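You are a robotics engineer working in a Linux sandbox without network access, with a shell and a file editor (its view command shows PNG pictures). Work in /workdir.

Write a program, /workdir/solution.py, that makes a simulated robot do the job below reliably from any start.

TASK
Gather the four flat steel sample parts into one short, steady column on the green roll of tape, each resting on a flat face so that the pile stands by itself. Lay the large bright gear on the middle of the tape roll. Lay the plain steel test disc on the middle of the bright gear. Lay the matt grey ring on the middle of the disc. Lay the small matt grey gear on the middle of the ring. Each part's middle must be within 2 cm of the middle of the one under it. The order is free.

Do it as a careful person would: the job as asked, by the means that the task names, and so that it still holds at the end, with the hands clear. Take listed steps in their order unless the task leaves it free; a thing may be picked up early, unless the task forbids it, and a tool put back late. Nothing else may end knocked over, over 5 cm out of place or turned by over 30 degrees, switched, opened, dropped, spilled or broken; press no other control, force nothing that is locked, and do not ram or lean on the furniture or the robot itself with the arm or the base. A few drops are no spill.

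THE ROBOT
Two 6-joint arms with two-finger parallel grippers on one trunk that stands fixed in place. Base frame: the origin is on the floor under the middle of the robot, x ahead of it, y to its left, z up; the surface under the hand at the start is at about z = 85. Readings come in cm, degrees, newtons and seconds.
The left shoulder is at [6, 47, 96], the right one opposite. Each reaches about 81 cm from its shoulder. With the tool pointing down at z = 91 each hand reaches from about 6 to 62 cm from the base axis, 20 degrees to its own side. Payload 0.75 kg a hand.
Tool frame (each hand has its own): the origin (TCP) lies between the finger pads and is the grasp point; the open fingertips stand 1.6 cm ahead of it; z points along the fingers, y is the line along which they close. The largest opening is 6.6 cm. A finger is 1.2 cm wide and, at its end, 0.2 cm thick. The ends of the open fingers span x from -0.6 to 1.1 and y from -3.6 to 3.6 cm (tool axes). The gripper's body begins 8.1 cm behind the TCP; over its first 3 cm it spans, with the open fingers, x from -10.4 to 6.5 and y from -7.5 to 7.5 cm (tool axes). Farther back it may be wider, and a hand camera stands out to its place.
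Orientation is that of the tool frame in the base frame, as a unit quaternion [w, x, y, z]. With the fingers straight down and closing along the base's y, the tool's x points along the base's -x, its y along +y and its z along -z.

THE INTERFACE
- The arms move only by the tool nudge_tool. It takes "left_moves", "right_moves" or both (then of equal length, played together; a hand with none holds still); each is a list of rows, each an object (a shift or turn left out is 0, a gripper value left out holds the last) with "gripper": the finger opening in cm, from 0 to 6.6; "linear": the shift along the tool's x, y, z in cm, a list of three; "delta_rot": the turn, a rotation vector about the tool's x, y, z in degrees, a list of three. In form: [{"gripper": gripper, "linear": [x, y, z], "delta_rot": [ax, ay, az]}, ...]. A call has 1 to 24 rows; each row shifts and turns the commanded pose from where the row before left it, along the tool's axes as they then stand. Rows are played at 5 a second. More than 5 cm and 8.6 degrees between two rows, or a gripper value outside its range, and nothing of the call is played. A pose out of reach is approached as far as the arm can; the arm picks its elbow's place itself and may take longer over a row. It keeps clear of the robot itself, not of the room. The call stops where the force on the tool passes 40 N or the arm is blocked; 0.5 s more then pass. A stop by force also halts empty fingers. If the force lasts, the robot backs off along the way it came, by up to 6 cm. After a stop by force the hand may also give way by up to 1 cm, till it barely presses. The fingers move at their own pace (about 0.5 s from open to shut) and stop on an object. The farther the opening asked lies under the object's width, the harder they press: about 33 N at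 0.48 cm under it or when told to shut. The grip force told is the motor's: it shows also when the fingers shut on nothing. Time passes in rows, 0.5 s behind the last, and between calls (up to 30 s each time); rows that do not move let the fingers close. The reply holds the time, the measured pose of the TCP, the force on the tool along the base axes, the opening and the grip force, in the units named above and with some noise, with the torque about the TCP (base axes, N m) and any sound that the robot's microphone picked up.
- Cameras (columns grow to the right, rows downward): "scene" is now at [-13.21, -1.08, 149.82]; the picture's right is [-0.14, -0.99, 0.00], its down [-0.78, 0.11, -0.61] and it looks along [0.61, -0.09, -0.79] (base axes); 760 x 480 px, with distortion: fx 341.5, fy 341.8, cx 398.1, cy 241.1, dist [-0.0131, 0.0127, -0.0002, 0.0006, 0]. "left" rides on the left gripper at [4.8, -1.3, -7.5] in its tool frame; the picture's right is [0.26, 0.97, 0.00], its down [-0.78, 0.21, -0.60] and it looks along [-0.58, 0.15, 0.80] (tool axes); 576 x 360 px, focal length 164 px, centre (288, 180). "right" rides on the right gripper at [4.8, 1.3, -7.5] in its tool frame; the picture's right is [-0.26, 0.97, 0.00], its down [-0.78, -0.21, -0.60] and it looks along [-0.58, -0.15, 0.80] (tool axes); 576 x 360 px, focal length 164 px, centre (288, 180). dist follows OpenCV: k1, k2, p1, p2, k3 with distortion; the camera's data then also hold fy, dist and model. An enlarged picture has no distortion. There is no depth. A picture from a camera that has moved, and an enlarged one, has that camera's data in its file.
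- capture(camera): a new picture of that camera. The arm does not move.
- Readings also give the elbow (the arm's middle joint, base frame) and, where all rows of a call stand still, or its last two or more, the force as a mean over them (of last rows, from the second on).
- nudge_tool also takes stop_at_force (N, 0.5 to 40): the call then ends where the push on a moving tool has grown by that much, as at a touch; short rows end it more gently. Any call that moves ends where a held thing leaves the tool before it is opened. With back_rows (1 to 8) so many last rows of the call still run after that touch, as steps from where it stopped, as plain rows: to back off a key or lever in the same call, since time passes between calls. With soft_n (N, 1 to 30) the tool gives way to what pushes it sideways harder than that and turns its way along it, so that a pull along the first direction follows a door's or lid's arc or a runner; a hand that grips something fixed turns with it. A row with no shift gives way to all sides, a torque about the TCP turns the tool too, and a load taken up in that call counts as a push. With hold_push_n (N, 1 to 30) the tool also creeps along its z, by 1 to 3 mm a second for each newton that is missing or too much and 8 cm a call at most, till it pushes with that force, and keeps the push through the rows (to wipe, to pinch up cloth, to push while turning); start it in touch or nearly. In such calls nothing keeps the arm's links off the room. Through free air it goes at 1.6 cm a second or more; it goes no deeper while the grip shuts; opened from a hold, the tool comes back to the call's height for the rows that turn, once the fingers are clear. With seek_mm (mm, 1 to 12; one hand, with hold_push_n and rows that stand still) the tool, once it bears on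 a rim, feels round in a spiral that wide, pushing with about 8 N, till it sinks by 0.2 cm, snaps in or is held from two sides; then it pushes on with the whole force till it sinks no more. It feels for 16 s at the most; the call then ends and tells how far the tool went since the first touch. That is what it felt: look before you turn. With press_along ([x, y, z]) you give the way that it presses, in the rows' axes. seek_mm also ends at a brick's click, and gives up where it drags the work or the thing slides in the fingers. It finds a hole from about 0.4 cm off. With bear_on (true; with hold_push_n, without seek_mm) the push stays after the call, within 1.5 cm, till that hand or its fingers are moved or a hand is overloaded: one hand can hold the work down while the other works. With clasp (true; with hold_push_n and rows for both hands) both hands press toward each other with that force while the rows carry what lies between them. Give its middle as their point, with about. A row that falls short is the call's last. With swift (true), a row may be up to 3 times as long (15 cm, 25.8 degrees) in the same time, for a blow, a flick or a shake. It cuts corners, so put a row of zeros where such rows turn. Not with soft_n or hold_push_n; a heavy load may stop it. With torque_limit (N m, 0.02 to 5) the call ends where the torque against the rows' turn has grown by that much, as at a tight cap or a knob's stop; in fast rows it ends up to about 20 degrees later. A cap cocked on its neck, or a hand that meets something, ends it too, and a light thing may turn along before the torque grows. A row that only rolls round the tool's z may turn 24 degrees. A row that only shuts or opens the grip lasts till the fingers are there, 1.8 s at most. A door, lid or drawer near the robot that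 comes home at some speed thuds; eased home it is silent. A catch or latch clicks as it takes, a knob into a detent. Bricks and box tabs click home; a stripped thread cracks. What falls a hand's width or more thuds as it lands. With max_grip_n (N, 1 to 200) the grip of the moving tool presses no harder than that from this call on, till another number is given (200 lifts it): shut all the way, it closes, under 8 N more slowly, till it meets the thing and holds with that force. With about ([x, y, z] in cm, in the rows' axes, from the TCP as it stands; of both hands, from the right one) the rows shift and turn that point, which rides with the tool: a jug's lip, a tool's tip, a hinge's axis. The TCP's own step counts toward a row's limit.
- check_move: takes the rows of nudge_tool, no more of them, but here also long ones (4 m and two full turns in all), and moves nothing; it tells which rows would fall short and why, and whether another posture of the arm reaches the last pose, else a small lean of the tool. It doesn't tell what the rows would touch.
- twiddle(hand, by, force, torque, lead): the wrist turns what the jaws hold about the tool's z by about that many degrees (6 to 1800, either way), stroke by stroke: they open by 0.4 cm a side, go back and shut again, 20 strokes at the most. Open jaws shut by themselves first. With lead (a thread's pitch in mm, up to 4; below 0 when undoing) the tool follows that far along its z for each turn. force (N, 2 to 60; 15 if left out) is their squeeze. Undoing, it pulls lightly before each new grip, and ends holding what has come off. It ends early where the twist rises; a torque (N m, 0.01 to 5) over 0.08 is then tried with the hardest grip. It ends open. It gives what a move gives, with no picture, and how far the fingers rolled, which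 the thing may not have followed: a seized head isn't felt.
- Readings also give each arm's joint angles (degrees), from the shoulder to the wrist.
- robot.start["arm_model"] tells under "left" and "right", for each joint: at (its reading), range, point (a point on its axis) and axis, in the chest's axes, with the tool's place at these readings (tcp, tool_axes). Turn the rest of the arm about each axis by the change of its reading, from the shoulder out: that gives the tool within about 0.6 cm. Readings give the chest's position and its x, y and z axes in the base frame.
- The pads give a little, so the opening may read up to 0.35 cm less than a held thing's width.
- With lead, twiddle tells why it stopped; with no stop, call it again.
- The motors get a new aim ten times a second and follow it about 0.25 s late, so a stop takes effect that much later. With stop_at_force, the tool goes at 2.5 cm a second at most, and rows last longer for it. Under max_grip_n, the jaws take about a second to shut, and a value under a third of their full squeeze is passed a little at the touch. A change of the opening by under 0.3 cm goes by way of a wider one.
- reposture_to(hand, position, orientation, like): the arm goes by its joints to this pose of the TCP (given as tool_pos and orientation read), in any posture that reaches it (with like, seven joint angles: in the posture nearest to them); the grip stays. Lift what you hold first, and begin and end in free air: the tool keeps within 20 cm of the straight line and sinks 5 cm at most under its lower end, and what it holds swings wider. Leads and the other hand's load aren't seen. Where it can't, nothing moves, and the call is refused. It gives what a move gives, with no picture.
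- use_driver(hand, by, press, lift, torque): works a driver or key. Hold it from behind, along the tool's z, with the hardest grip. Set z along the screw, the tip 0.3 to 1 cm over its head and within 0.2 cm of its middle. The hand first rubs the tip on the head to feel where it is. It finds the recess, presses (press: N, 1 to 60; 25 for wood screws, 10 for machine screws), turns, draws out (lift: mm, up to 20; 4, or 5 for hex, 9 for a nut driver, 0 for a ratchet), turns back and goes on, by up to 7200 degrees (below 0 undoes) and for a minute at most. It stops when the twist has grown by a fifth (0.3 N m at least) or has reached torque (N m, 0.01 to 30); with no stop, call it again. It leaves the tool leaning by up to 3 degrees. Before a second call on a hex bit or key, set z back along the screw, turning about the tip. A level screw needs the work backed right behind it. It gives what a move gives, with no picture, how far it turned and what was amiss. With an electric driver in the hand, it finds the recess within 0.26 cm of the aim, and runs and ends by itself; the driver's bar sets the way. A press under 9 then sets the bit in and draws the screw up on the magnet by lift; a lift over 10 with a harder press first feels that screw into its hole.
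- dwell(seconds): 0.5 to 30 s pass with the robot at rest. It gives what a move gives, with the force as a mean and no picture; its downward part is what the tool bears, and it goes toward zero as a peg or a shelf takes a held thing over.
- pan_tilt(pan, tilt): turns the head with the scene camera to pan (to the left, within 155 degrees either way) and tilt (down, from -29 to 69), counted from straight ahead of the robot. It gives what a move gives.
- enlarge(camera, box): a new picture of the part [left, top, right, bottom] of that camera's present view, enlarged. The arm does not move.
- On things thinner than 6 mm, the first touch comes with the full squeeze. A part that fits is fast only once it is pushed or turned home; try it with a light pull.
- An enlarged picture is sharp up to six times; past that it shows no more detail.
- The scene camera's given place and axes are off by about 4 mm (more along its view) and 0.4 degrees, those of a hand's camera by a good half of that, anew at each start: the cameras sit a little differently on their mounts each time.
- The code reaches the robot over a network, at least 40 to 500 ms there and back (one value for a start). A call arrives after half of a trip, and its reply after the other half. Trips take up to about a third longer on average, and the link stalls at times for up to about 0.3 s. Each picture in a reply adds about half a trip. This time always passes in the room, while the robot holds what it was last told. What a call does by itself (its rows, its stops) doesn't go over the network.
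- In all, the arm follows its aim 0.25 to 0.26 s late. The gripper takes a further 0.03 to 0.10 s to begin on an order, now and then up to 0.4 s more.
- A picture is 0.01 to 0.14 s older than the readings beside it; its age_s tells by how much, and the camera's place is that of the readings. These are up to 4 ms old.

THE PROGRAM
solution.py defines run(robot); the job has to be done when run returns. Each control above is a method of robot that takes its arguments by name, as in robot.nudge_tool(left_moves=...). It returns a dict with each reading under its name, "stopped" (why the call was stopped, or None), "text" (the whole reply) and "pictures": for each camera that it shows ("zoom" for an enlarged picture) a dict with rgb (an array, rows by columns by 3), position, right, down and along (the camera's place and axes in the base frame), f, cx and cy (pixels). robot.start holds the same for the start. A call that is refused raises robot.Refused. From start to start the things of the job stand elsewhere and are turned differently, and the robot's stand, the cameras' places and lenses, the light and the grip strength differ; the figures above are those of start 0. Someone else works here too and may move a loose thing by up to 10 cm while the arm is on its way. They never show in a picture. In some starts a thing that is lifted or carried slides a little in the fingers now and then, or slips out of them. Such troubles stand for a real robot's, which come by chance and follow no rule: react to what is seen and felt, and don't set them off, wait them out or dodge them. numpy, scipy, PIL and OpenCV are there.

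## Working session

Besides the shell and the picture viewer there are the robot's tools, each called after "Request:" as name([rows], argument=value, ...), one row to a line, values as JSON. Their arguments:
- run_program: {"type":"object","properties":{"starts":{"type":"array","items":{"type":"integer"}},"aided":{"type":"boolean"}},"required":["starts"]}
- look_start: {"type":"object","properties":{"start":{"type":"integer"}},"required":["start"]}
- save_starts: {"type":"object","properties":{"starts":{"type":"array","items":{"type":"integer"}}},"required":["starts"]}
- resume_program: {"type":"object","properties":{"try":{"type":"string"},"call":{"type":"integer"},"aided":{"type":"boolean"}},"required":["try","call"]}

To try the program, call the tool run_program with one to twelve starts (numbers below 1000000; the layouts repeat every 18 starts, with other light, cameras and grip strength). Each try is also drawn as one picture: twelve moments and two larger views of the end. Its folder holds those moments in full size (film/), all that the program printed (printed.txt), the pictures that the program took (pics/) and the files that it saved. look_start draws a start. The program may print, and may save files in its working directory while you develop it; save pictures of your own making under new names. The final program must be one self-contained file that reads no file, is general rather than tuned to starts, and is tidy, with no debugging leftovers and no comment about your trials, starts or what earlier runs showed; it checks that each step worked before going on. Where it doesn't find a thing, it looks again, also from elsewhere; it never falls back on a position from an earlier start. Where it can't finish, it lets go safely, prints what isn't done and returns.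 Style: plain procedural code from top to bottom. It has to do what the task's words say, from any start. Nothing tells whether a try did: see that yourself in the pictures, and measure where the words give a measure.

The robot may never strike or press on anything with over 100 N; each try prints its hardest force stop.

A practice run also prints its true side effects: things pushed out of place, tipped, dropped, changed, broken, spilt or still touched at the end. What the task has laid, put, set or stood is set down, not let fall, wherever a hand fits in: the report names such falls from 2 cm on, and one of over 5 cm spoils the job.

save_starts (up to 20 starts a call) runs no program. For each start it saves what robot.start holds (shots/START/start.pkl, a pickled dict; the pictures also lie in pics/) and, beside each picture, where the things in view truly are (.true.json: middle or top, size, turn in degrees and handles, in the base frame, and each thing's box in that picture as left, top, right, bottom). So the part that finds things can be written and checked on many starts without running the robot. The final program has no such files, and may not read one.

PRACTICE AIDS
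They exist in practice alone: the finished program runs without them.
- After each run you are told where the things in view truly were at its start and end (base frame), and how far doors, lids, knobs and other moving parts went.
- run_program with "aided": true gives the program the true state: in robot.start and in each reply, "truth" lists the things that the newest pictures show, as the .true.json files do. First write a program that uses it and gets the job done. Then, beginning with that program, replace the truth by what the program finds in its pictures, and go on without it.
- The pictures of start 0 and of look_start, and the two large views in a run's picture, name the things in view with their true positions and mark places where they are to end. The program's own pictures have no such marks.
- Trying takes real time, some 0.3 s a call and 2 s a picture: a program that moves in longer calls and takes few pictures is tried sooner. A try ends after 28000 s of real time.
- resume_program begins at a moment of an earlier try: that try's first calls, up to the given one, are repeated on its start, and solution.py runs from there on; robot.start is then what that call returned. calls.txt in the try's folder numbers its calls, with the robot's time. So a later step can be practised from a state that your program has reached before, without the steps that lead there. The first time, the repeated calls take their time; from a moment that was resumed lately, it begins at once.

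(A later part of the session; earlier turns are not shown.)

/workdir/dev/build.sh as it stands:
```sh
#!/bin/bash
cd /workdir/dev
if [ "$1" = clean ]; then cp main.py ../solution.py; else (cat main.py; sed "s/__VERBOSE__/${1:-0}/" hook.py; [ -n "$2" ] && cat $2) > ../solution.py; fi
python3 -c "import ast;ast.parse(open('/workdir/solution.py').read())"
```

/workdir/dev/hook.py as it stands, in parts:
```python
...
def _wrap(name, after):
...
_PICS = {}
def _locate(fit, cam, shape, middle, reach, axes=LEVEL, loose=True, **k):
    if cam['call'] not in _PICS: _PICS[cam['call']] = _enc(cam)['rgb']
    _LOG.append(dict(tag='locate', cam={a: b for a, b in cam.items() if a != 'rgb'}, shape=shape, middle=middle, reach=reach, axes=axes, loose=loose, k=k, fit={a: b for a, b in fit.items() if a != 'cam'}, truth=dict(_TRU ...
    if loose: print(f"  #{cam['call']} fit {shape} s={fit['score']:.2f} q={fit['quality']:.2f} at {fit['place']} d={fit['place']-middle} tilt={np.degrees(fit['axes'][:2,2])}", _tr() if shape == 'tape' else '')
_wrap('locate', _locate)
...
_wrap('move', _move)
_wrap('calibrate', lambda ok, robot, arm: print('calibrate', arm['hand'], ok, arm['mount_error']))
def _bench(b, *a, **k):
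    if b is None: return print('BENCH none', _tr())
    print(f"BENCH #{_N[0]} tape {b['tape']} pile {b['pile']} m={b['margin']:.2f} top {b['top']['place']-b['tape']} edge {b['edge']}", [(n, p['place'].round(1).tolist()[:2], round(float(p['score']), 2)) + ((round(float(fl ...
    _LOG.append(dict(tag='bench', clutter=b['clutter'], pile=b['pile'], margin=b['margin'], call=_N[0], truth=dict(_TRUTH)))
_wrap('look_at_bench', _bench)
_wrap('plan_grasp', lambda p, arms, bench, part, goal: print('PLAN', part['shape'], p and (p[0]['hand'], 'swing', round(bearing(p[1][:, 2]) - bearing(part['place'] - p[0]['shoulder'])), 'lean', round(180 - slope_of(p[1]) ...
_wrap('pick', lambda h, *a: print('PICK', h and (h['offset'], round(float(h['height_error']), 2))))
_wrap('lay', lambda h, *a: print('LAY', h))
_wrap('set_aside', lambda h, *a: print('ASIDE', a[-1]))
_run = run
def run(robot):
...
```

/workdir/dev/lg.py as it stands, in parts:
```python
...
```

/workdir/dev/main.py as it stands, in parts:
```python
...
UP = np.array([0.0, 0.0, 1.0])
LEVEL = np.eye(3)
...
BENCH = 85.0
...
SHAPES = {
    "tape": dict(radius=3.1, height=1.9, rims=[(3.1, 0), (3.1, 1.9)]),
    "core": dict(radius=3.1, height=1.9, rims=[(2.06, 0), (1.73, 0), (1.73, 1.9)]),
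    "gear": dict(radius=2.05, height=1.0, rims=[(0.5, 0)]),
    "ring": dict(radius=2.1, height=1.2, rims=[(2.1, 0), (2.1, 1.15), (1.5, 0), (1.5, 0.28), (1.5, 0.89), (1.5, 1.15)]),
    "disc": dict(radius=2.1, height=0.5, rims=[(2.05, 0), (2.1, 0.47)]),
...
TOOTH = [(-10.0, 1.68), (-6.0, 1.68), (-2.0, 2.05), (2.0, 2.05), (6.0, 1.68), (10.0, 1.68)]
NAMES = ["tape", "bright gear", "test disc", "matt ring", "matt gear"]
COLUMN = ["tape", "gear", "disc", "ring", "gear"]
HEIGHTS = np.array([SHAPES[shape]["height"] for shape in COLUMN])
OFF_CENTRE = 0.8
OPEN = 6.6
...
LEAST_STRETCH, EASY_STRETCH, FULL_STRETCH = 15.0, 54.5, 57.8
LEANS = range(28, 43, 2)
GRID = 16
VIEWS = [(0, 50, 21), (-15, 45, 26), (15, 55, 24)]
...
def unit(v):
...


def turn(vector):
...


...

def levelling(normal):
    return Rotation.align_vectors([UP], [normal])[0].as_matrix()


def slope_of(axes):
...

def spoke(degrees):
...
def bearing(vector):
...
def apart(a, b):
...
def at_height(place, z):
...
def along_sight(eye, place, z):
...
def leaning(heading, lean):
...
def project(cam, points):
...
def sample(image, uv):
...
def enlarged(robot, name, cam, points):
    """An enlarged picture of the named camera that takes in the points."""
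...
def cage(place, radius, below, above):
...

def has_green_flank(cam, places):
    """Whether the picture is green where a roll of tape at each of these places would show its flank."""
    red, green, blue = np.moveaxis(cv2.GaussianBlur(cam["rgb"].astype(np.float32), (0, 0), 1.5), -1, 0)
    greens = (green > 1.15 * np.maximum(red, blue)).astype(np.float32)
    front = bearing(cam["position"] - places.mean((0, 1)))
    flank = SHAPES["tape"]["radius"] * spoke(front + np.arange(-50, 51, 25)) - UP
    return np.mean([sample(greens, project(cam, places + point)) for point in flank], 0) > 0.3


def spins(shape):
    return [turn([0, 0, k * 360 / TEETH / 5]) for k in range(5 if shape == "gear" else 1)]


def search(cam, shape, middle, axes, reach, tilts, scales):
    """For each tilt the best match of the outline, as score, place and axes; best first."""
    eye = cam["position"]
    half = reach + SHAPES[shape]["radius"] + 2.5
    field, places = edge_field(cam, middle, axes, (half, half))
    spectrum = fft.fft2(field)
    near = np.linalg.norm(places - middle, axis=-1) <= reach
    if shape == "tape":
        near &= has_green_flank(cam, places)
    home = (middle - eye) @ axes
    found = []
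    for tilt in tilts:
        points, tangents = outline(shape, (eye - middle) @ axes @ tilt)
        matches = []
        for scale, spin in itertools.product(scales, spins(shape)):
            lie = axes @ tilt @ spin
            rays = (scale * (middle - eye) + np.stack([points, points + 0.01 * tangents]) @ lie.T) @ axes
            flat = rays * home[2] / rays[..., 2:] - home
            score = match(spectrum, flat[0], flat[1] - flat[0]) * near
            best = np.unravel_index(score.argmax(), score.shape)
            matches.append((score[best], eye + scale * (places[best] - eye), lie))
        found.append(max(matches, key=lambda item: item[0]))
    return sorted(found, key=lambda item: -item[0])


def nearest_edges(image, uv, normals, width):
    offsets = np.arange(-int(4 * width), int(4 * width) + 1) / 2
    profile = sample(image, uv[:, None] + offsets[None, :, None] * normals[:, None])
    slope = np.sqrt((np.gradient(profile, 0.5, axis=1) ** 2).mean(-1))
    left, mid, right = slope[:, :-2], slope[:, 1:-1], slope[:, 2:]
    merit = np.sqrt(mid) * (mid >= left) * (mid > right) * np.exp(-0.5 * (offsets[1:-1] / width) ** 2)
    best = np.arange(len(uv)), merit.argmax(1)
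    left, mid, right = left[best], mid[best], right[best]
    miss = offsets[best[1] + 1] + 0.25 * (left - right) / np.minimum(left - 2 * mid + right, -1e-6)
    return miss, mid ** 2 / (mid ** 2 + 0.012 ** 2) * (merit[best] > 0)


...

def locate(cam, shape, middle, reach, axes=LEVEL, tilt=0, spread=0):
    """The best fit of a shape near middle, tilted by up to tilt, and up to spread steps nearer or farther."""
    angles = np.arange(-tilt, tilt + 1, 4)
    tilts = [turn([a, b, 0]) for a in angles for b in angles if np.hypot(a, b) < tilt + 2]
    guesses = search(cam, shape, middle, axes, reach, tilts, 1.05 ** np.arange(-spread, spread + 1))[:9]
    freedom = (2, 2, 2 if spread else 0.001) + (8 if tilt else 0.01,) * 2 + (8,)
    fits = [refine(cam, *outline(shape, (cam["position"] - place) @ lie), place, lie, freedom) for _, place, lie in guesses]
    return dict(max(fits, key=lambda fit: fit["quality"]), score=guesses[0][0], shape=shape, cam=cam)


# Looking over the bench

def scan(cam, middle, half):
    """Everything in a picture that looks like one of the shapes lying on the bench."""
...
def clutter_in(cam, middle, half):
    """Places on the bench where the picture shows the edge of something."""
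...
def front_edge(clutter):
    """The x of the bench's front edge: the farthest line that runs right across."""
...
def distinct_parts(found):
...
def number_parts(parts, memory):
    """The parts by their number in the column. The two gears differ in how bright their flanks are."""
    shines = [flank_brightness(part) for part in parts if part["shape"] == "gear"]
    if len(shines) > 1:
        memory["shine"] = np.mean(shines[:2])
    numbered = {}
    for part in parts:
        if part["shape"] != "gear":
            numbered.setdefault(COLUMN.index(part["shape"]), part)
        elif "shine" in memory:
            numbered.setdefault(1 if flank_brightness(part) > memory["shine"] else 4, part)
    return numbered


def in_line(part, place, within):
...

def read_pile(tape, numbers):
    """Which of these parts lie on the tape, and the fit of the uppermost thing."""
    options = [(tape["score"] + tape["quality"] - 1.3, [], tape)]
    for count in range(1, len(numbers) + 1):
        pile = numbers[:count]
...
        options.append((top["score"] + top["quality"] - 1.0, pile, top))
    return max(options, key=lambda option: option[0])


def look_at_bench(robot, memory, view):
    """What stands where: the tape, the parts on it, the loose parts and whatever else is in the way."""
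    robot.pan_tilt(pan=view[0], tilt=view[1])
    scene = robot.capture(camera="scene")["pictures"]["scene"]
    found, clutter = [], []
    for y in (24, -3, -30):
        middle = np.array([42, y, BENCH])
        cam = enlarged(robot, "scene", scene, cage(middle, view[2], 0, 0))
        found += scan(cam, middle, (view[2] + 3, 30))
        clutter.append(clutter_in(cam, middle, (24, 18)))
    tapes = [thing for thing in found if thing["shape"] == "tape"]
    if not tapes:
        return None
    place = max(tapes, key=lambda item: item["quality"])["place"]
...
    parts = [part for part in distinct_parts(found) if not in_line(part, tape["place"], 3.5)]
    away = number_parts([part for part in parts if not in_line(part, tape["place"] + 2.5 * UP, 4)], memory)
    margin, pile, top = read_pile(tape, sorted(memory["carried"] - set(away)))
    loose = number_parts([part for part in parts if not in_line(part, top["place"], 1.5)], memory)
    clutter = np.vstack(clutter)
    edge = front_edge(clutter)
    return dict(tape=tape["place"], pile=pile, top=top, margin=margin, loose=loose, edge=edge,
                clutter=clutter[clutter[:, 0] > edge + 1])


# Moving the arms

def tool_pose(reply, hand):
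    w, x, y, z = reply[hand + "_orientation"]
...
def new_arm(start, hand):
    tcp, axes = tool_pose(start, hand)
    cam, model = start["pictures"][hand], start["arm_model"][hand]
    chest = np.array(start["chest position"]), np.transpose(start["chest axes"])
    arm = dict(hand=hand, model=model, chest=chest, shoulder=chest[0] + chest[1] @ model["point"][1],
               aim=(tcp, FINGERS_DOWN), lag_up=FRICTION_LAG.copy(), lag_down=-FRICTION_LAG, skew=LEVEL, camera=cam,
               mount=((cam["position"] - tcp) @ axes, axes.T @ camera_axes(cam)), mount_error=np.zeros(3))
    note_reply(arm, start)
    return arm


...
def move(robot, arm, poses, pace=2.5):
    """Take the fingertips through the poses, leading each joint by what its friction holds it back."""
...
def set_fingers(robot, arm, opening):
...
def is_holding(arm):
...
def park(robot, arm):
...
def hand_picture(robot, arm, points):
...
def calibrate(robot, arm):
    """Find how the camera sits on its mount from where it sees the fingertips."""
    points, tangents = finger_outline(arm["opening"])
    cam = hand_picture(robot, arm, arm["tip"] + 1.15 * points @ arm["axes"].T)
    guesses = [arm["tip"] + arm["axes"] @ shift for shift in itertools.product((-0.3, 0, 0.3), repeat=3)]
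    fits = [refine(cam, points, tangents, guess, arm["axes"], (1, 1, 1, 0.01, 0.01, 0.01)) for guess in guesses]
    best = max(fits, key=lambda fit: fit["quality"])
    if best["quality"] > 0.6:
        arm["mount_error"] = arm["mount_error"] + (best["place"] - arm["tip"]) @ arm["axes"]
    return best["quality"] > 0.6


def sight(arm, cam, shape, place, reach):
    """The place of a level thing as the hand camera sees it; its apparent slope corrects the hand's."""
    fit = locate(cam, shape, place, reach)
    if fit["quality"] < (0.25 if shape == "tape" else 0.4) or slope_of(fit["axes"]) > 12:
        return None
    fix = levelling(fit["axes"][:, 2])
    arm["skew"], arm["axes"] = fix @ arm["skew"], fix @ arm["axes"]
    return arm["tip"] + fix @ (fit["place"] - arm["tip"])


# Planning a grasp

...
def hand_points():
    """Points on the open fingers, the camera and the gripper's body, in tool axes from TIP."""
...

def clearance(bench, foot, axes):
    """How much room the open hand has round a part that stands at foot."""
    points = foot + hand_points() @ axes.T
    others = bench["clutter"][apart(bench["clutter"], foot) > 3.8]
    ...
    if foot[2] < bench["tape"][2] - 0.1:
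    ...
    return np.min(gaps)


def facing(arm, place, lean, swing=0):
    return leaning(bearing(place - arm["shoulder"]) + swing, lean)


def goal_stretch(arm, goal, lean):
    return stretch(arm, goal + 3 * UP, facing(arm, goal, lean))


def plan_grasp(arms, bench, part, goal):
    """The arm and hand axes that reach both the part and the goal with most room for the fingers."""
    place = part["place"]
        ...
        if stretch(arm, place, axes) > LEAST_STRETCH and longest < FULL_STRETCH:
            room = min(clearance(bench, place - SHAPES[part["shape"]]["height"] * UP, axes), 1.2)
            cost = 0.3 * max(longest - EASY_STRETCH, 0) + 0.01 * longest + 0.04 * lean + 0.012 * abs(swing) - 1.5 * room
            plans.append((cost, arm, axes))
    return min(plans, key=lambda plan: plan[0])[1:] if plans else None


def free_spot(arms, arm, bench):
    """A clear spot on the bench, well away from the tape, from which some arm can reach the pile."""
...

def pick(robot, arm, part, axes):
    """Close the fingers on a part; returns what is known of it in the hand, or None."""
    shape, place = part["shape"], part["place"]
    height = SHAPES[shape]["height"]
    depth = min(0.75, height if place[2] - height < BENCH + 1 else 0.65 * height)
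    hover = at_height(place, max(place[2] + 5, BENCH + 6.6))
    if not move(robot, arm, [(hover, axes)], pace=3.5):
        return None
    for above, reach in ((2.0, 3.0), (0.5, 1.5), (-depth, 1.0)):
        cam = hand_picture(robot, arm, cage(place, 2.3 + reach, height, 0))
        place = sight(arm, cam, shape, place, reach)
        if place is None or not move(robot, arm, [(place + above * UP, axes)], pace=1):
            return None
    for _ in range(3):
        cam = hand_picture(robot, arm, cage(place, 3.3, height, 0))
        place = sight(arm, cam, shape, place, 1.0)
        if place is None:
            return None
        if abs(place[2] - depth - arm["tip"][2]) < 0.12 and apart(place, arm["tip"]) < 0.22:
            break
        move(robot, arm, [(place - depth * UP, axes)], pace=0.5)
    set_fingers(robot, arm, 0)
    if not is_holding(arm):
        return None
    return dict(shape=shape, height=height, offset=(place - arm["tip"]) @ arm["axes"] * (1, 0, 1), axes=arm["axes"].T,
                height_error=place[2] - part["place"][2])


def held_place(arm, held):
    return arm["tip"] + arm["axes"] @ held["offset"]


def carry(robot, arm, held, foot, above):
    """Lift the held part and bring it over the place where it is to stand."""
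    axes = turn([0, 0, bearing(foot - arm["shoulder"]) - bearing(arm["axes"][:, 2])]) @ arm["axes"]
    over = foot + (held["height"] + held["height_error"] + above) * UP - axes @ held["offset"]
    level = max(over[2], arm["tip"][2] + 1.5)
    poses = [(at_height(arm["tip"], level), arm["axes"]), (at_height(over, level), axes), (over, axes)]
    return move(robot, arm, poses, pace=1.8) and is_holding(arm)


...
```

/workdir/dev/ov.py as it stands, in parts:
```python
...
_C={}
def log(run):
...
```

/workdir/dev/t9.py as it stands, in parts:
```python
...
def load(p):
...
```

View /workdir/pics/a.png

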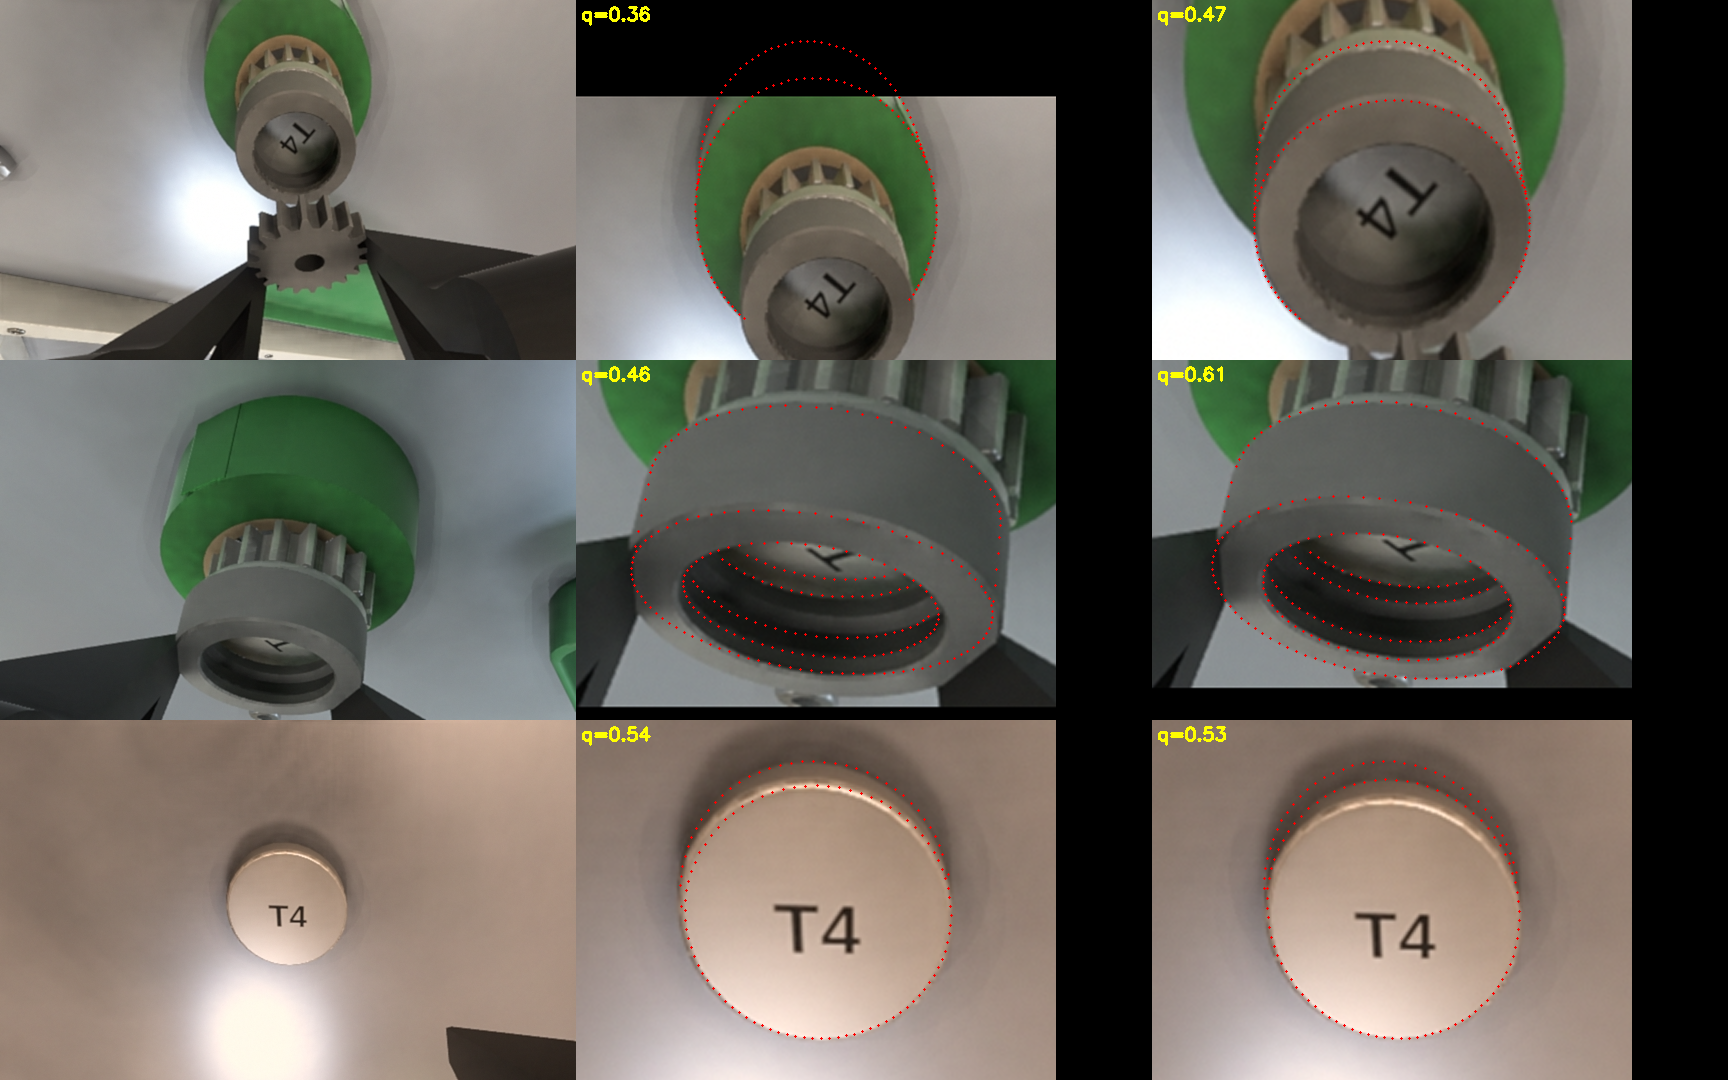

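```bash
cd /workdir/dev; python3 slips.py 006 | head -12; grep -h ^PICK ../runs/00[679]*/printed.txt | grep array | sed 's/.*, \([-0-9.]*\))$/\1/' | sort -n | awk '{a[NR]=$1} END{print a[1],a[2],a[3],a[int(NR/2)],a[NR-2],a[NR-1],a[NR]}'
python3 - <<'E'
s=open('main.py').read()
def sub(a,b,new):
    global s
    i=s.index(a);j=s.index(b,i) if b else len(s);s=s[:i]+new+s[j:]
def rep(a,b):
    global s
    assert a in s,a
    s=s.replace(a,b)
sub('def has_green_flank','def spins','''def looks_green(cam, places):
    """Whether the picture is green where a roll of tape at each of these places would be."""
    red, green, blue = np.moveaxis(cv2.GaussianBlur(cam["rgb"].astype(np.float32), (0, 0), 1.5), -1, 0)
    greens = (green > 1.12 * np.maximum(red, blue)).astype(np.float32)
    front = bearing(cam["position"] - places.mean((0, 1)))
    points = np.vstack([3.1 * spoke(front + np.arange(-45, 46, 30)) - UP, 2.7 * spoke(front + np.arange(-90, 91, 36))])
    return np.mean([sample(greens, project(cam, places + point)) for point in points], 0) > 0.45


''')
rep('has_green_flank','looks_green')
rep('reach, tilts, scales):','reach, tilts, scales, avoid):')
rep('''    if shape == "tape":
        near &=''','''    for place in avoid:
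        near &= apart(places, along_sight(eye, place, middle[2])) > 1.2
    if shape == "tape":
        near &=''')
rep('tilt=0, spread=0):','tilt=0, spread=0, avoid=()):')
rep('spread + 1))[:9]','spread + 1), avoid)[:9]')
rep('''def levelling(normal):
    return Rotation.align_vectors([UP], [normal])[0].as_matrix()''','''def aligning(normal, target):
    return Rotation.align_vectors([target], [normal])[0].as_matrix()''')
rep('memory["shine"] = np.mean(shines[:2])','memory.setdefault("shine", np.mean(shines[:2]))')
sub('def read_pile','# Moving the arms','''def read_pile(tape, numbers):
    """How sure the reading is, which of these parts lie on the tape, and the fit of the uppermost thing."""
    core = locate(tape["cam"], "core", tape["place"], 0.3)
    options = [(core["score"] + core["quality"], [], tape)]
    for count in range(1, len(numbers) + 1):
        pile = numbers[:count]
        top = locate(tape["cam"], COLUMN[pile[-1]], tape["place"] + HEIGHTS[pile].sum() * UP, 3)
        options.append((top["score"] + top["quality"] - 0.05 * apart(top["place"], tape["place"]), pile, top))
    return max(options, key=lambda option: option[0])


def look_at_bench(robot, memory, view):
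    """What stands where: the tape, the parts on it, the loose parts and whatever else is in the way."""
    pan, tilt, span = view
    robot.pan_tilt(pan=pan, tilt=tilt)
    scene = robot.capture(camera="scene")["pictures"]["scene"]
    found, clutter = [], []
    for y in (24, -3, -30):
        middle = np.array([42, y, BENCH])
        cam = enlarged(robot, "scene", scene, cage(middle, span, 0, 0))
        found += scan(cam, middle, (span + 3, 30))
        clutter.append(clutter_in(cam, middle, (24, 18)))
    tapes = [thing for thing in found if thing["shape"] == "tape" and thing["quality"] > 0.35]
    if not tapes:
        return None
    place = max(tapes, key=lambda item: item["quality"])["place"]
    tape = locate(enlarged(robot, "scene", scene, cage(place, 6, 2, 4)), "tape", place, 1)
    parts = [part for part in distinct_parts(found) if not in_line(part, tape["place"], 3.5)]
    away = number_parts([part for part in parts if not in_line(part, tape["place"] + 2.5 * UP, 4)], memory)
    certainty, pile, top = read_pile(tape, sorted(set(memory["let go"]) - set(away)))
    loose = number_parts([part for part in parts if not in_line(part, top["place"], 1.5)], memory)
    clutter = np.vstack(clutter)
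    edge = front_edge(clutter)
    return dict(tape=tape["place"], pile=pile, top=top, certainty=certainty, loose=loose, edge=edge, scene=scene,
                clutter=clutter[clutter[:, 0] > edge + 1])


''')
open('main.py','w').write(s)
E
cat > bench2.py <<'E'
# replay all logged bench surveys
import glob,sys,json,re
from t9 import *
from ov import log,_C
from multiprocessing import Pool
from collections import defaultdict
np.set_printoptions(linewidth=200)
N=['insulating tape','bright gear','test disc','matt ring','matt gear']
class Fake:
    def __init__(s,f): s.f=list(f)
    def pan_tilt(s,**k): pass
    def capture(s,**k): return dict(pictures=dict(scene=load(s.f.pop(0)[:-5])))
    def enlarge(s,**k): return dict(pictures=dict(zoom=load(s.f.pop(0)[:-5])))
def job(r):
    cv2.setNumThreads(1);out=[]
    F=sorted(f for f in glob.glob(f'../runs/{r}/pics/*.json') if 'true' not in f)
    B=[e for e in log(r)[0] if e['tag']=='bench'];_C.clear()
    I=[i for i,f in enumerate(F) if f.endswith('scene.json') and i>3 and len(F)>i+4 and all('zoom' in g for g in F[i+1:i+5])]
    if len(I)!=len(B): print(r,len(I),len(B));return []
    for i,b in zip(I,B):
        T=b['truth'];tp=np.array(T[N[0]]['centre']);found=[]
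        for k,y in enumerate((24,-3,-30)): found+=M.scan(load(F[i+1+k][:-5]),np.array([42,y,85]),(24,30))
        good=[t['quality'] for t in found if t['shape']=='tape' and M.apart(t['place'],tp)<2]
        out.append(('tape true',max(good,default=0),r,i));out.append(('tape false',max([t['quality'] for t in found if t['shape']=='tape' and M.apart(t['place'],tp)>=2],default=0),r,i))
        out.append(('n tape',sum(t['shape']=='tape' for t in found),r,i))
        if not good: continue
        place=max([t for t in found if t['shape']=='tape'],key=lambda t:t['quality'])['place']
        cam=load(F[i+4][:-5]);tape=M.locate(cam,'tape',place,1);out.append(('tape zoom',tape['quality'],r,i))
        n=sum(T[N[k]]['centre'][2]>87 and M.apart(np.array(T[N[k]]['centre']),tp)<3.2 for k in range(1,5))
        for k in range(5):
            if k==0: t=M.locate(cam,'core',tape['place'],.3)
            else: t=M.locate(cam,M.COLUMN[k],tape['place']+M.HEIGHTS[1:k+1].sum()*M.UP,3)
            out.append((f'pile{n} opt{k}',t['score']+t['quality']-0.05*M.apart(t['place'],tape['place']),r,i))
        parts=[p for p in M.distinct_parts(found) if not M.in_line(p,tape['place']+2*M.UP,3.5)]
        for k in range(n+1,5):
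            c=np.array(T[N[k]]['centre']);m=[p for p in parts if p['shape']==M.COLUMN[k] and M.apart(p['place'],c)<2]
            if T[N[k]]['tilt'] in (0,180): out.append(('loose '+N[k],m[0]['score'] if m else 0,r,i));out.append(('loose q '+N[k],m[0]['quality'] if m else 0,r,i))
            parts=[p for p in parts if not any(p is q for q in m)]
        out.append(('spurious',len(parts),r,i))
    return out
R=[r.split('/')[-1] for r in sorted(glob.glob('../runs/00[679]_*'))]
O=sum(Pool(2).map(job,R,1),[])
for k in sorted({o[0] for o in O}):
    A=sorted(o[1:] for o in O if o[0]==k);print(k.ljust(20),len(A),np.percentile([a[0] for a in A],[0,5,50,95,100]),A[0][1:],A[-1][1:])
E
export OMP_NUM_THREADS=1 OPENBLAS_NUM_THREADS=1; time python3 bench2.py
```

```text
006_start17 bright gear from [ 50.5 -29.2  85.5] hand stop None to [ 43.2 -34.8  85.5] tilt 0 d 9.2 to tape 29.6
006_start17 test disc from [ 34.  -14.6  85.2] hand stop [ 36.8 -12.3  89.4] to [ 33.4 -14.   85.2] tilt 0 d 0.8 to tape 18.4
006_start7 test disc from [ 49.  -13.3  85.2] hand stop [50.3 -0.8 90.5] to [50.5 -1.4 88.1] tilt 0 d 12.0 to tape 0.6
006_start7 matt gear from [38.7  6.9 85.5] hand stop [43.   3.9 92.9] to [39.3  5.4 85.5] tilt 0 d 1.6 to tape 12.5
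006_start8 bright gear from [ 36.8 -30.2  85.5] hand stop [ 40.3 -18.9  88.4] to [ 38.  -24.4  85.5] tilt 0 d 5.9 to tape 24.4
006_start8 matt ring from [28.9  6.  85.6] hand stop [41.2  0.6 89.9] to [35.2  4.9 85.6] tilt 0 d 6.4 to tape 11.4
006_start9 test disc from [33.1  0.3 85.2] hand stop [42.6 -0.6 89.4] to [36.3  0.  85.2] tilt 0 d 3.2 to tape 13.7
-0.99 -0.8 -0.74 -0.06 0.57 0.61 1.12
loose bright gear    30 [0.65 0.69 0.81 0.87 0.88] ('006_start17', 5) ('007_start20', 23)
loose matt gear      122 [0.6  0.63 0.72 0.8  0.82] ('006_start13', 5) ('006_start14', 46)
loose matt ring      102 [0.78 0.81 0.89 0.92 0.93] ('007_start23', 5) ('006_start17', 5)
loose q bright gear  30 [0.61 0.66 0.76 0.82 0.82] ('006_start13', 5) ('006_start7', 5)
loose q matt gear    122 [0.58 0.65 0.74 0.79 0.79] ('006_start13', 31) ('006_start7', 29)
loose q matt ring    102 [0.51 0.57 0.66 0.73 0.75] ('006_start15', 18) ('006_start14', 5)
loose q test disc    68 [0.36 0.45 0.57 0.7  0.75] ('006_start13', 5) ('006_start11', 5)
loose test disc      68 [0.84 0.85 0.94 0.96 0.96] ('007_start25', 19) ('007_start27', 63)
n tape               139 [ 5.  7. 20. 27. 33.] ('006_start7', 18) ('007_start18', 30)
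pile0 opt0           36 [1.42 1.53 1.76 1.87 1.89] ('006_start11', 5) ('006_start12', 5)
pile0 opt1           36 [0.07 0.08 0.11 0.17 0.23] ('006_start16', 5) ('007_start18', 25)
pile0 opt2           36 [0.67 0.74 0.83 1.   1.01] ('006_start11', 5) ('007_start25', 14)
pile0 opt3           36 [0.34 0.36 0.44 0.47 0.48] ('007_start20', 23) ('006_start9', 5)
pile0 opt4           36 [0.04 0.06 0.12 0.15 0.17] ('007_start20', 5) ('007_start23', 5)
pile1 opt0           38 [0.34 0.37 0.58 0.75 1.21] ('006_start11', 19) ('007_start22', 15)
pile1 opt1           38 [1.38 1.42 1.57 1.65 1.68] ('006_start15', 18) ('007_start24', 18)
pile1 opt2           38 [0.54 0.6  0.69 0.76 0.84] ('006_start12', 18) ('007_start22', 37)
pile1 opt3           38 [0.27 0.3  0.35 0.41 0.41] ('006_start9', 39) ('007_start26', 25)
pile1 opt4           38 [0.22 0.79 0.99 1.17 1.23] ('007_start22', 15) ('006_start13', 17)
pile2 opt0           28 [0.39 0.42 0.61 0.76 0.76] ('006_start12', 32) ('007_start22', 49)
pile2 opt1           28 [0.09 0.11 0.27 0.38 0.59] ('009_start28', 41) ('006_start7', 29)
pile2 opt2           28 [1.19 1.19 1.27 1.39 1.42] ('006_start16', 45) ('007_start22', 59)
pile2 opt3           28 [0.38 0.41 0.5  0.54 0.55] ('006_start7', 29) ('007_start24', 75)
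pile2 opt4           28 [0.03 0.05 0.11 0.18 0.41] ('006_start11', 33) ('006_start7', 29)
pile3 opt0           20 [0.4  0.42 0.59 0.75 0.77] ('006_start12', 46) ('006_start8', 70)
pile3 opt1           20 [0.19 0.19 0.22 0.39 0.45] ('007_start24', 108) ('007_start22', 72)
pile3 opt2           20 [0.67 0.73 0.89 1.12 1.17] ('006_start7', 55) ('006_start15', 46)
pile3 opt3           20 [1.29 1.29 1.46 1.53 1.55] ('006_start15', 46) ('007_start22', 72)
pile3 opt4           20 [0.07 0.09 0.12 0.22 0.22] ('006_start17', 68) ('006_start7', 44)
pile4 opt0           17 [0.45 0.46 0.54 0.78 0.83] ('007_start21', 83) ('007_start22', 85)
pile4 opt1           17 [0.61 0.74 0.92 1.04 1.06] ('006_start16', 73) ('006_start10', 60)
pile4 opt2           17 [0.68 0.68 0.8  0.94 1.04] ('009_start28', 67) ('006_start15', 59)
pile4 opt3           17 [0.49 0.5  0.53 0.66 0.67] ('006_start11', 63) ('009_start28', 67)
pile4 opt4           17 [1.21 1.26 1.44 1.53 1.53] ('006_start15', 59) ('006_start7', 69)
spurious             139 [0. 0. 0. 0. 0.] ('006_start10', 5) ('009_start28', 67)
tape false           139 [0.21 0.29 0.32 0.35 0.37] ('007_start25', 14) ('006_start12', 32)
tape true            139 [0.53 0.59 0.76 0.84 0.87] ('006_start11', 63) ('006_start14', 5)
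tape zoom            139 [0.48 0.54 0.71 0.8  0.82] ('006_start11', 63) ('007_start22', 28)
real	3m15.356s
user	6m9.566s
sys	0m11.737s
```

```bash
cd /workdir/dev; python3 - <<'E'
s=open('main.py').read()
def sub(a,b,new):
    global s
    i=s.index(a);j=s.index(b,i) if b else len(s);s=s[:i]+new+s[j:]
def rep(a,b):
    global s
    assert a in s,a
    s=s.replace(a,b)
rep('thing["quality"] > 0.35','thing["quality"] > 0.42')
rep('''        options.append((top["score"] + top["quality"] - 0.05 * apart(top["place"], tape["place"]), pile, top))
''','''        doubt = 0.05 * apart(top["place"], tape["place"]) + 0.15 * (pile != numbers)
        options.append((top["score"] + top["quality"] - doubt, pile, top))
''')
rep('''# Moving the arms
''','''def stature(shape, axes):
    """How far a part's place is above its lowest point."""
    slope = np.radians(slope_of(axes))
    return SHAPES[shape]["radius"] * np.sin(slope) + SHAPES[shape]["height"] * np.cos(slope)


def known_places(bench):
    return [bench["top"]["place"]] + [part["place"] for part in bench["loose"].values()]


def look_closely(robot, bench, shape, place, reach, avoid=()):
    """A part that lies near place or leans on something there; None if there is none."""
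    middle = at_height(place, BENCH + SHAPES[shape]["height"] + 0.3)
    cam = enlarged(robot, "scene", bench["scene"], cage(middle, reach + 3, 1.5, 1.5))
    flat, tilted = (locate(cam, shape, middle, reach, tilt=tilt, avoid=avoid) for tilt in (0, 48))
    leans = slope_of(tilted["axes"]) > 6 and tilted["score"] + tilted["quality"] > flat["score"] + flat["quality"] + 0.15
    part = tilted if leans else flat
    if part["score"] + part["quality"] < 1.0:
        return None
    return dict(part, place=along_sight(cam["position"], part["place"], BENCH + stature(shape, part["axes"])))


def is_level(part):
    return slope_of(part["axes"]) < 1


# Moving the arms
''')
sub('def sight(','# Planning a grasp','''def sight(arm, cam, thing, reach, correct=True):
    """A thing as the hand camera sees it, or None. How its slope appears corrects the hand's skew."""
    tilt, spread = (8, 3) if reach > 2 else (8, 1) if reach > 1.2 else (4, 1)
    fit = locate(cam, thing["shape"], thing["place"], reach, thing["axes"], tilt, spread)
    fix = aligning(fit["axes"][:, 2], thing["axes"][:, 2]) if correct else LEVEL
    if fit["quality"] < (0.5 if thing["shape"] == "tape" else 0.4) or slope_of(fix @ arm["skew"]) > 12:
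        return None
    arm["skew"], arm["axes"] = fix @ arm["skew"], fix @ arm["axes"]
    return dict(thing, place=arm["tip"] + fix @ (fit["place"] - arm["tip"]))


def look_by_hand(robot, arm, bench, shape):
    """Look round the tape with a hand camera, for a part that the head camera misses."""
    tape, found = dict(shape="tape", place=bench["tape"], axes=LEVEL), []
    axes = leaning(-90 * np.sign(arm["shoulder"][1]), LEANS[0])
    if move(robot, arm, [(tape["place"] + 11 * UP - 16 * unit(at_height(axes[:, 2], 0)), axes)], pace=3.5):
        tape = sight(arm, hand_picture(robot, arm, cage(tape["place"], 7, 2, 0)), tape, 4)
        if tape:
            cam = hand_picture(robot, arm, cage(tape["place"], 13, 2, 0))
            found = scan(dict(cam, position=cam["position"] + bench["tape"] - tape["place"]), bench["tape"], (22, 22))
    park(robot, arm)
    new = [part for part in distinct_parts(found) if not any(in_line(part, place, 2.5) for place in known_places(bench))]
    return next((part for part in new if part["shape"] == shape), None)


def find_part(robot, arms, bench, memory, number):
    """A loose part: where the survey saw it, else where it left the hand, else as seen from the sides."""
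    shape, part = COLUMN[number], bench["loose"].get(number)
    if part:
        return look_closely(robot, bench, shape, part["place"], 1) or part
    if number in memory["let go"]:
        part = look_closely(robot, bench, shape, memory["let go"][number], 9, known_places(bench))
    for arm in arms:
        if not part and "shine" in memory:
            part = look_by_hand(robot, arm, bench, shape)
    return part


''')
sub('def clearance(','def facing','''def grip_point(part, axes):
    """Where the fingertips take a part."""
    place, height = part["place"], SHAPES[part["shape"]]["height"]
    if not is_level(part):
        return place - height / 2 * part["axes"][:, 2] + axes @ (0.45, 0, 0.5)
    return place - min(0.75, height if place[2] - height < BENCH + 1.3 else 0.65 * height) * UP


def clearance(bench, tip, axes):
    """How much room the open hand has round the part that it is about to take."""
    points = tip + hand_points() @ axes.T
    others = bench["clutter"][apart(bench["clutter"], tip) > 3.8]
    gaps = [np.hypot(cKDTree(others[:, :2]).query(points[:, :2])[0], np.maximum(points[:, 2] - BENCH - 2.2, 0))]
    if tip[2] < bench["tape"][2]:
        for radius, top in ((3.1, bench["tape"]), (2.4, bench["top"]["place"])):
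            gaps.append(np.maximum(apart(points, top) - radius, points[:, 2] - top[2]) - 0.3)
    return np.min(gaps)


''')
rep('''            room = min(clearance(bench, place - SHAPES[part["shape"]]["height"] * UP, axes), 1.2)
            cost = 0.3 * max(longest - EASY_STRETCH, 0) + 0.01 * longest + 0.04 * lean + 0.012 * abs(swing) - 1.5 * room
            plans.append((cost, arm, axes))''','''            strain = 0.3 * max(longest - EASY_STRETCH, 0) + 0.01 * longest + 0.04 * lean + 0.012 * abs(swing - side)
            room = min(clearance(bench, grip_point(part, axes), axes), 1.2)
            askew = abs(axes[:, 1] @ part["axes"][:, 2])
            plans.append((strain - 1.5 * room + 6 * askew, arm, axes))''')
rep('def plan_grasp(arms, bench, part, goal):','def plan_grasp(arms, bench, part, goal, side):')
sub('def pick(',None,'''def pick(robot, arm, part, axes):
    """Close the fingers on a part; returns what is known of it in the hand, or None."""
    hover = at_height(part["place"], max(part["place"][2] + 5, BENCH + 6.6))
    if not move(robot, arm, [(hover, axes)], pace=3.5):
        return None
    if not arm["calibrated"]:
        calibrate(robot, arm)
    seen = part
    for reach, above in [(3.0, 2.6), (1.5, 1.1)] + [(1.0, 0)] * 4:
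        cam = hand_picture(robot, arm, cage(seen["place"], 2.3 + reach, 1.2, 0))
        seen = sight(arm, cam, seen, reach, correct=reach < 3)
        if not seen:
            return None
        grip = grip_point(seen, axes)
        if abs(grip[2] - arm["tip"][2]) < 0.12 and apart(grip, arm["tip"]) < 0.22:
            break
        if not move(robot, arm, [(grip + above * UP, axes)], pace=1 if above else 0.7):
            return None
    set_fingers(robot, arm, 0)
    if not is_holding(arm):
        return None
    return dict(shape=part["shape"], offset=(seen["place"] - arm["tip"]) @ arm["axes"] * (1, 0, 1),
                axes=arm["axes"].T @ part["axes"], height_error=np.clip(seen["place"][2] - part["place"][2], -1, 1))


def held_place(arm, held):
    return arm["tip"] + arm["axes"] @ held["offset"]


def carry(robot, arm, held, foot, above):
    """Lift the held part, carry it low over the bench and raise it over the place where it is to stand."""
    hang = stature(held["shape"], arm["axes"] @ held["axes"]) + held["height_error"]
    start, end = held_place(arm, held), foot + (hang + above) * UP
    low = max(start[2] + 1.5, BENCH + hang + 3.2)
    swing = bearing(foot - arm["shoulder"]) - bearing(arm["axes"][:, 2])
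    way = max(apart(start, end), 0.1)
    poses = []
    for left in sorted({way, min(way, 11), min(way, 7), 0}, reverse=True):
        axes = turn([0, 0, swing * (1 - left / way)]) @ arm["axes"]
        place = at_height(end + (start - end) * left / way, np.interp(left, (7, 11), (max(low, end[2]), low)))
        poses.append((place - axes @ held["offset"], axes))
    return move(robot, arm, poses + [(end - axes @ held["offset"], axes)], pace=1.8) and is_holding(arm)


def lay(robot, arm, held, bench, top):
    """Lower the held part onto the pile by sight; True once it sits there."""
    shape, height = held["shape"], SHAPES[held["shape"]]["height"]
    seat = (top - bench["tape"]) * (0.5, 0.5, 1) + height * UP
    tape = dict(shape="tape", place=bench["tape"] + held["height_error"] * UP, axes=LEVEL)
    # Over a tall pile the camera sees the whole tape only from a little way back.
    back = unit(at_height(arm["shoulder"] - top, 0))
    if not carry(robot, arm, held, top + 0.6 * (seat[2] - height) * back, 2.2):
        return False
    axes, reach, above, misses = arm["axes"], 3.0, 2.2, 0
    for _ in range(12):
        place = held_place(arm, held)
        view = [cage(tape["place"], 3.1 + reach / 2, 1.9, 0), cage(place, 2.6, height, 0.3)]
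        cam = hand_picture(robot, arm, np.vstack(view))
        fit = locate(cam, shape, place, 1.0, arm["axes"] @ held["axes"], tilt=8, spread=1)
        if fit["quality"] > 0.45:
            held.update(offset=(fit["place"] - arm["tip"]) @ arm["axes"], axes=arm["axes"].T @ fit["axes"])
        seen = sight(arm, cam, tape, reach)
        place = held_place(arm, held)
        if seen:
            tape, goal, reach = seen, seen["place"] + seat, 1.2
            gap, centred = place[2] - goal[2], apart(place, goal) < 0.5
            if centred and gap < (0.5 if above < 0 else 0.15):
                return True
            above = max(0.55 * gap - 0.45, -0.15) if centred else max(0.6 * gap, 0.8)
            axes = aligning(axes @ held["axes"][:, 2], UP) @ axes
            place = goal + above * UP
        else:
            place, reach, misses = place + back + 0.3 * UP, 3.0, misses + 1
        if misses > 2 or not move(robot, arm, [(place - axes @ held["offset"], axes)], pace=0.5) or not is_holding(arm):
            return False
    return False


def set_aside(robot, arm, held, spot):
    """Lower the held part onto a free spot of the bench."""
    for _ in range(2):
        if is_holding(arm) and carry(robot, arm, held, spot, 3.0):
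            hang = stature(held["shape"], arm["axes"] @ held["axes"]) + held["height_error"]
            for above in (1.0, -0.25):
                sink = held_place(arm, held)[2] - hang - spot[2] - above
                move(robot, arm, [(arm["tip"] - sink * UP, arm["axes"])], pace=0.5)
            return


# The job

def next_job(robot, arms, bench, memory):
    """The number of the part to take next, that part if it is found, and what it is to be laid on."""
    pile, top = bench["pile"], bench["top"]
    if pile and pile[-1] != len(pile):
        return pile[-1], top, None
    if apart(top["place"], bench["tape"]) > OFF_CENTRE:
        return pile[-1], top, at_height(bench["tape"], top["place"][2] - HEIGHTS[pile[-1]])
    number = len(pile) + 1
    part = find_part(robot, arms, bench, memory, number) if number < len(COLUMN) else None
    return number, part, top["place"] if part and is_level(part) else None


def run(robot):
    arms = [new_arm(robot.start, hand) for hand in ("left", "right")]
    for arm in arms:
        park(robot, arm)
        calibrate(robot, arm)
    memory = {"let go": {}}
    attempts = [0] * len(COLUMN)
    stacked, misses = 0, 0
    while misses < len(VIEWS):
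        bench = look_at_bench(robot, memory, VIEWS[misses])
        misses += 1
        if not bench:
            continue
        number, part, goal = next_job(robot, arms, bench, memory)
        stacked = number - 1
        if number == len(COLUMN) or attempts[number] == 8:
            break
        side = SIDES[attempts[number] % len(SIDES)]
        plan = part and goal is not None and plan_grasp(arms, bench, part, goal, side)
        if part and not plan:
            goal, plan = None, plan_grasp(arms, bench, part, part["place"], side)
        if not plan:
            continue
        misses = 0
        attempts[number] += 1
        arm, axes = plan
        held = pick(robot, arm, part, axes)
        laid = held and goal is not None and lay(robot, arm, held, bench, goal)
        if held and not laid:
            set_aside(robot, arm, held, free_spot(arms, arm, bench))
        if held:
            memory["let go"][number] = arm["tip"]
        set_fingers(robot, arm, OPEN)
        park(robot, arm)
    if stacked == len(NAMES):
        print("The column stands on the tape.")
    else:
        print("Not done; still to be laid on the column:", ", ".join(NAMES[stacked:]))
''')
rep('NAMES = ["tape", ','NAMES = [')
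rep('GRID = 16','SIDES = (0, 0, 30, -30)\nGRID = 16')
rep('mount_error=np.zeros(3))','mount_error=np.zeros(3),\n               calibrated=False)')
rep('''        arm["mount_error"] = arm["mount_error"] + (best["place"] - arm["tip"]) @ arm["axes"]
    return best["quality"] > 0.6
''','''        arm.update(mount_error=(best["place"] - arm["tip"]) @ arm["axes"], calibrated=True)
''')
open('main.py','w').write(s)

h=open('hook.py').read()
h=h.replace("def _locate(fit, cam, shape, middle, reach, axes=LEVEL, loose=True, **k):\n","def _locate(fit, cam, shape, middle, reach, axes=LEVEL, tilt=0, spread=0, **k):\n    loose = spread > 0; k['tilt'] = tilt\n")
h=h.replace("    if loose: print(","    if loose or 'avoid' in k: print(")
h=h.replace("arm['hand'], ok, arm['mount_error']","arm['hand'], arm['calibrated'], arm['mount_error']")
h=h.replace("b['margin']","b['certainty']")
h=h.replace("lambda p, arms, bench, part, goal:","lambda p, arms, bench, part, goal, side:").replace("part['place'] - SHAPES[part['shape']]['height'] * UP, p[1])","grip_point(part, p[1]), p[1])")
h=h.replace("_run = run","""_wrap('look_closely', lambda p, robot, bench, shape, place, reach, *a: (reach > 1 or not p or not is_level(p)) and print('SEARCH close', reach, p and (p['place'].round(1).tolist(), round(slope_of(p['axes'])))))
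_wrap('look_by_hand', lambda p, *a: print('SEARCH hand', p and p['place']))
_run = run""")
h=h.replace("lambda h, *a: print('ASIDE', a[-1])","lambda h, robot, arm, held, spot: is_holding(arm) and print('ASIDE', spot)")
open('hook.py','w').write(h)
E
grep -n certainty main.py
```

```text
371:    certainty, pile, top = read_pile(tape, sorted(set(memory["let go"]) - set(away)))
375:    return dict(tape=tape["place"], pile=pile, top=top, certainty=certainty, loose=loose, edge=edge, scene=scene,
```

```bash
cd /workdir/dev; cat > ed.py <<'E'
s=open('main.py').read()
def sub(a,b,new):
    global s
    i=s.index(a);j=s.index(b,i) if b else len(s);s=s[:i]+new+s[j:];open('main.py','w').write(s)
def rep(a,b):
    global s
    assert a in s,a
    s=s.replace(a,b);open('main.py','w').write(s)
E
python3 - <<'E'
from ed import *
sub('def look_closely','def is_level','''def look_closely(robot, bench, shape, foot, reach, avoid=()):
    """A part that lies or leans near foot, with its lowest point at that height; None if there is none."""
    middle = foot + (SHAPES[shape]["height"] + 0.3) * UP
    cam = enlarged(robot, "scene", bench["scene"], cage(middle, reach + 3, 1.5, 1.5))
    flat, tilted = (locate(cam, shape, middle, reach, tilt=tilt, avoid=avoid) for tilt in (0, 48))
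    part = tilted if slope_of(tilted["axes"]) > 6 and merit(tilted) > merit(flat) + 0.15 else flat
    if merit(part) < 1:
        return None
    return dict(part, place=along_sight(cam["position"], part["place"], foot[2] + stature(shape, part["axes"])))


''')
rep('''# Looking over the bench
''','''def merit(fit):
    """Above 1 for a fit that can be believed."""
    return fit["score"] + fit["quality"]


# Looking over the bench
''')
rep('core["score"] + core["quality"]','merit(core)')
rep('top["score"] + top["quality"]','merit(top)')
rep('merit = np.sqrt(mid)','peaks = np.sqrt(mid)');rep('merit.argmax(1)','peaks.argmax(1)');rep('(merit[best] > 0)','(peaks[best] > 0)')
rep('shape, part["place"], 1) or part','shape, at_height(part["place"], BENCH), 1) or part')
rep('memory["let go"][number] = arm["tip"]','memory["let go"][number] = at_height(arm["tip"], BENCH)')
rep('''    axes = leaning(-90 * np.sign(arm["shoulder"][1]), LEANS[0])
    if move(robot, arm, [(tape["place"] + 11 * UP - 16 * unit(at_height(axes[:, 2], 0)), axes)], pace=3.5):''','''    lookout = tape["place"] + 12 * UP + 9 * backwards(arm, tape["place"])
    if move(robot, arm, [(lookout, facing(arm, lookout, LEANS[0]))], pace=3.5):''')
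rep('back = unit(at_height(arm["shoulder"] - top, 0))','back = backwards(arm, top)')
rep('''def goal_stretch''','''def backwards(arm, place):
    return unit(at_height(arm["shoulder"] - place, 0))


def goal_stretch''')
rep('''    if pile and pile[-1] != len(pile):''','''    if bench["certainty"] < 1:
        number = max(memory["let go"], default=1)
        return number, look_closely(robot, bench, COLUMN[number], bench["tape"], 4), None
    if pile and pile[-1] != len(pile):''')
rep('stacked = number - 1','stacked = sum(level == found < number for level, found in enumerate(bench["pile"], 1))')
E
./build.sh 0
```

```text
(no output)
```

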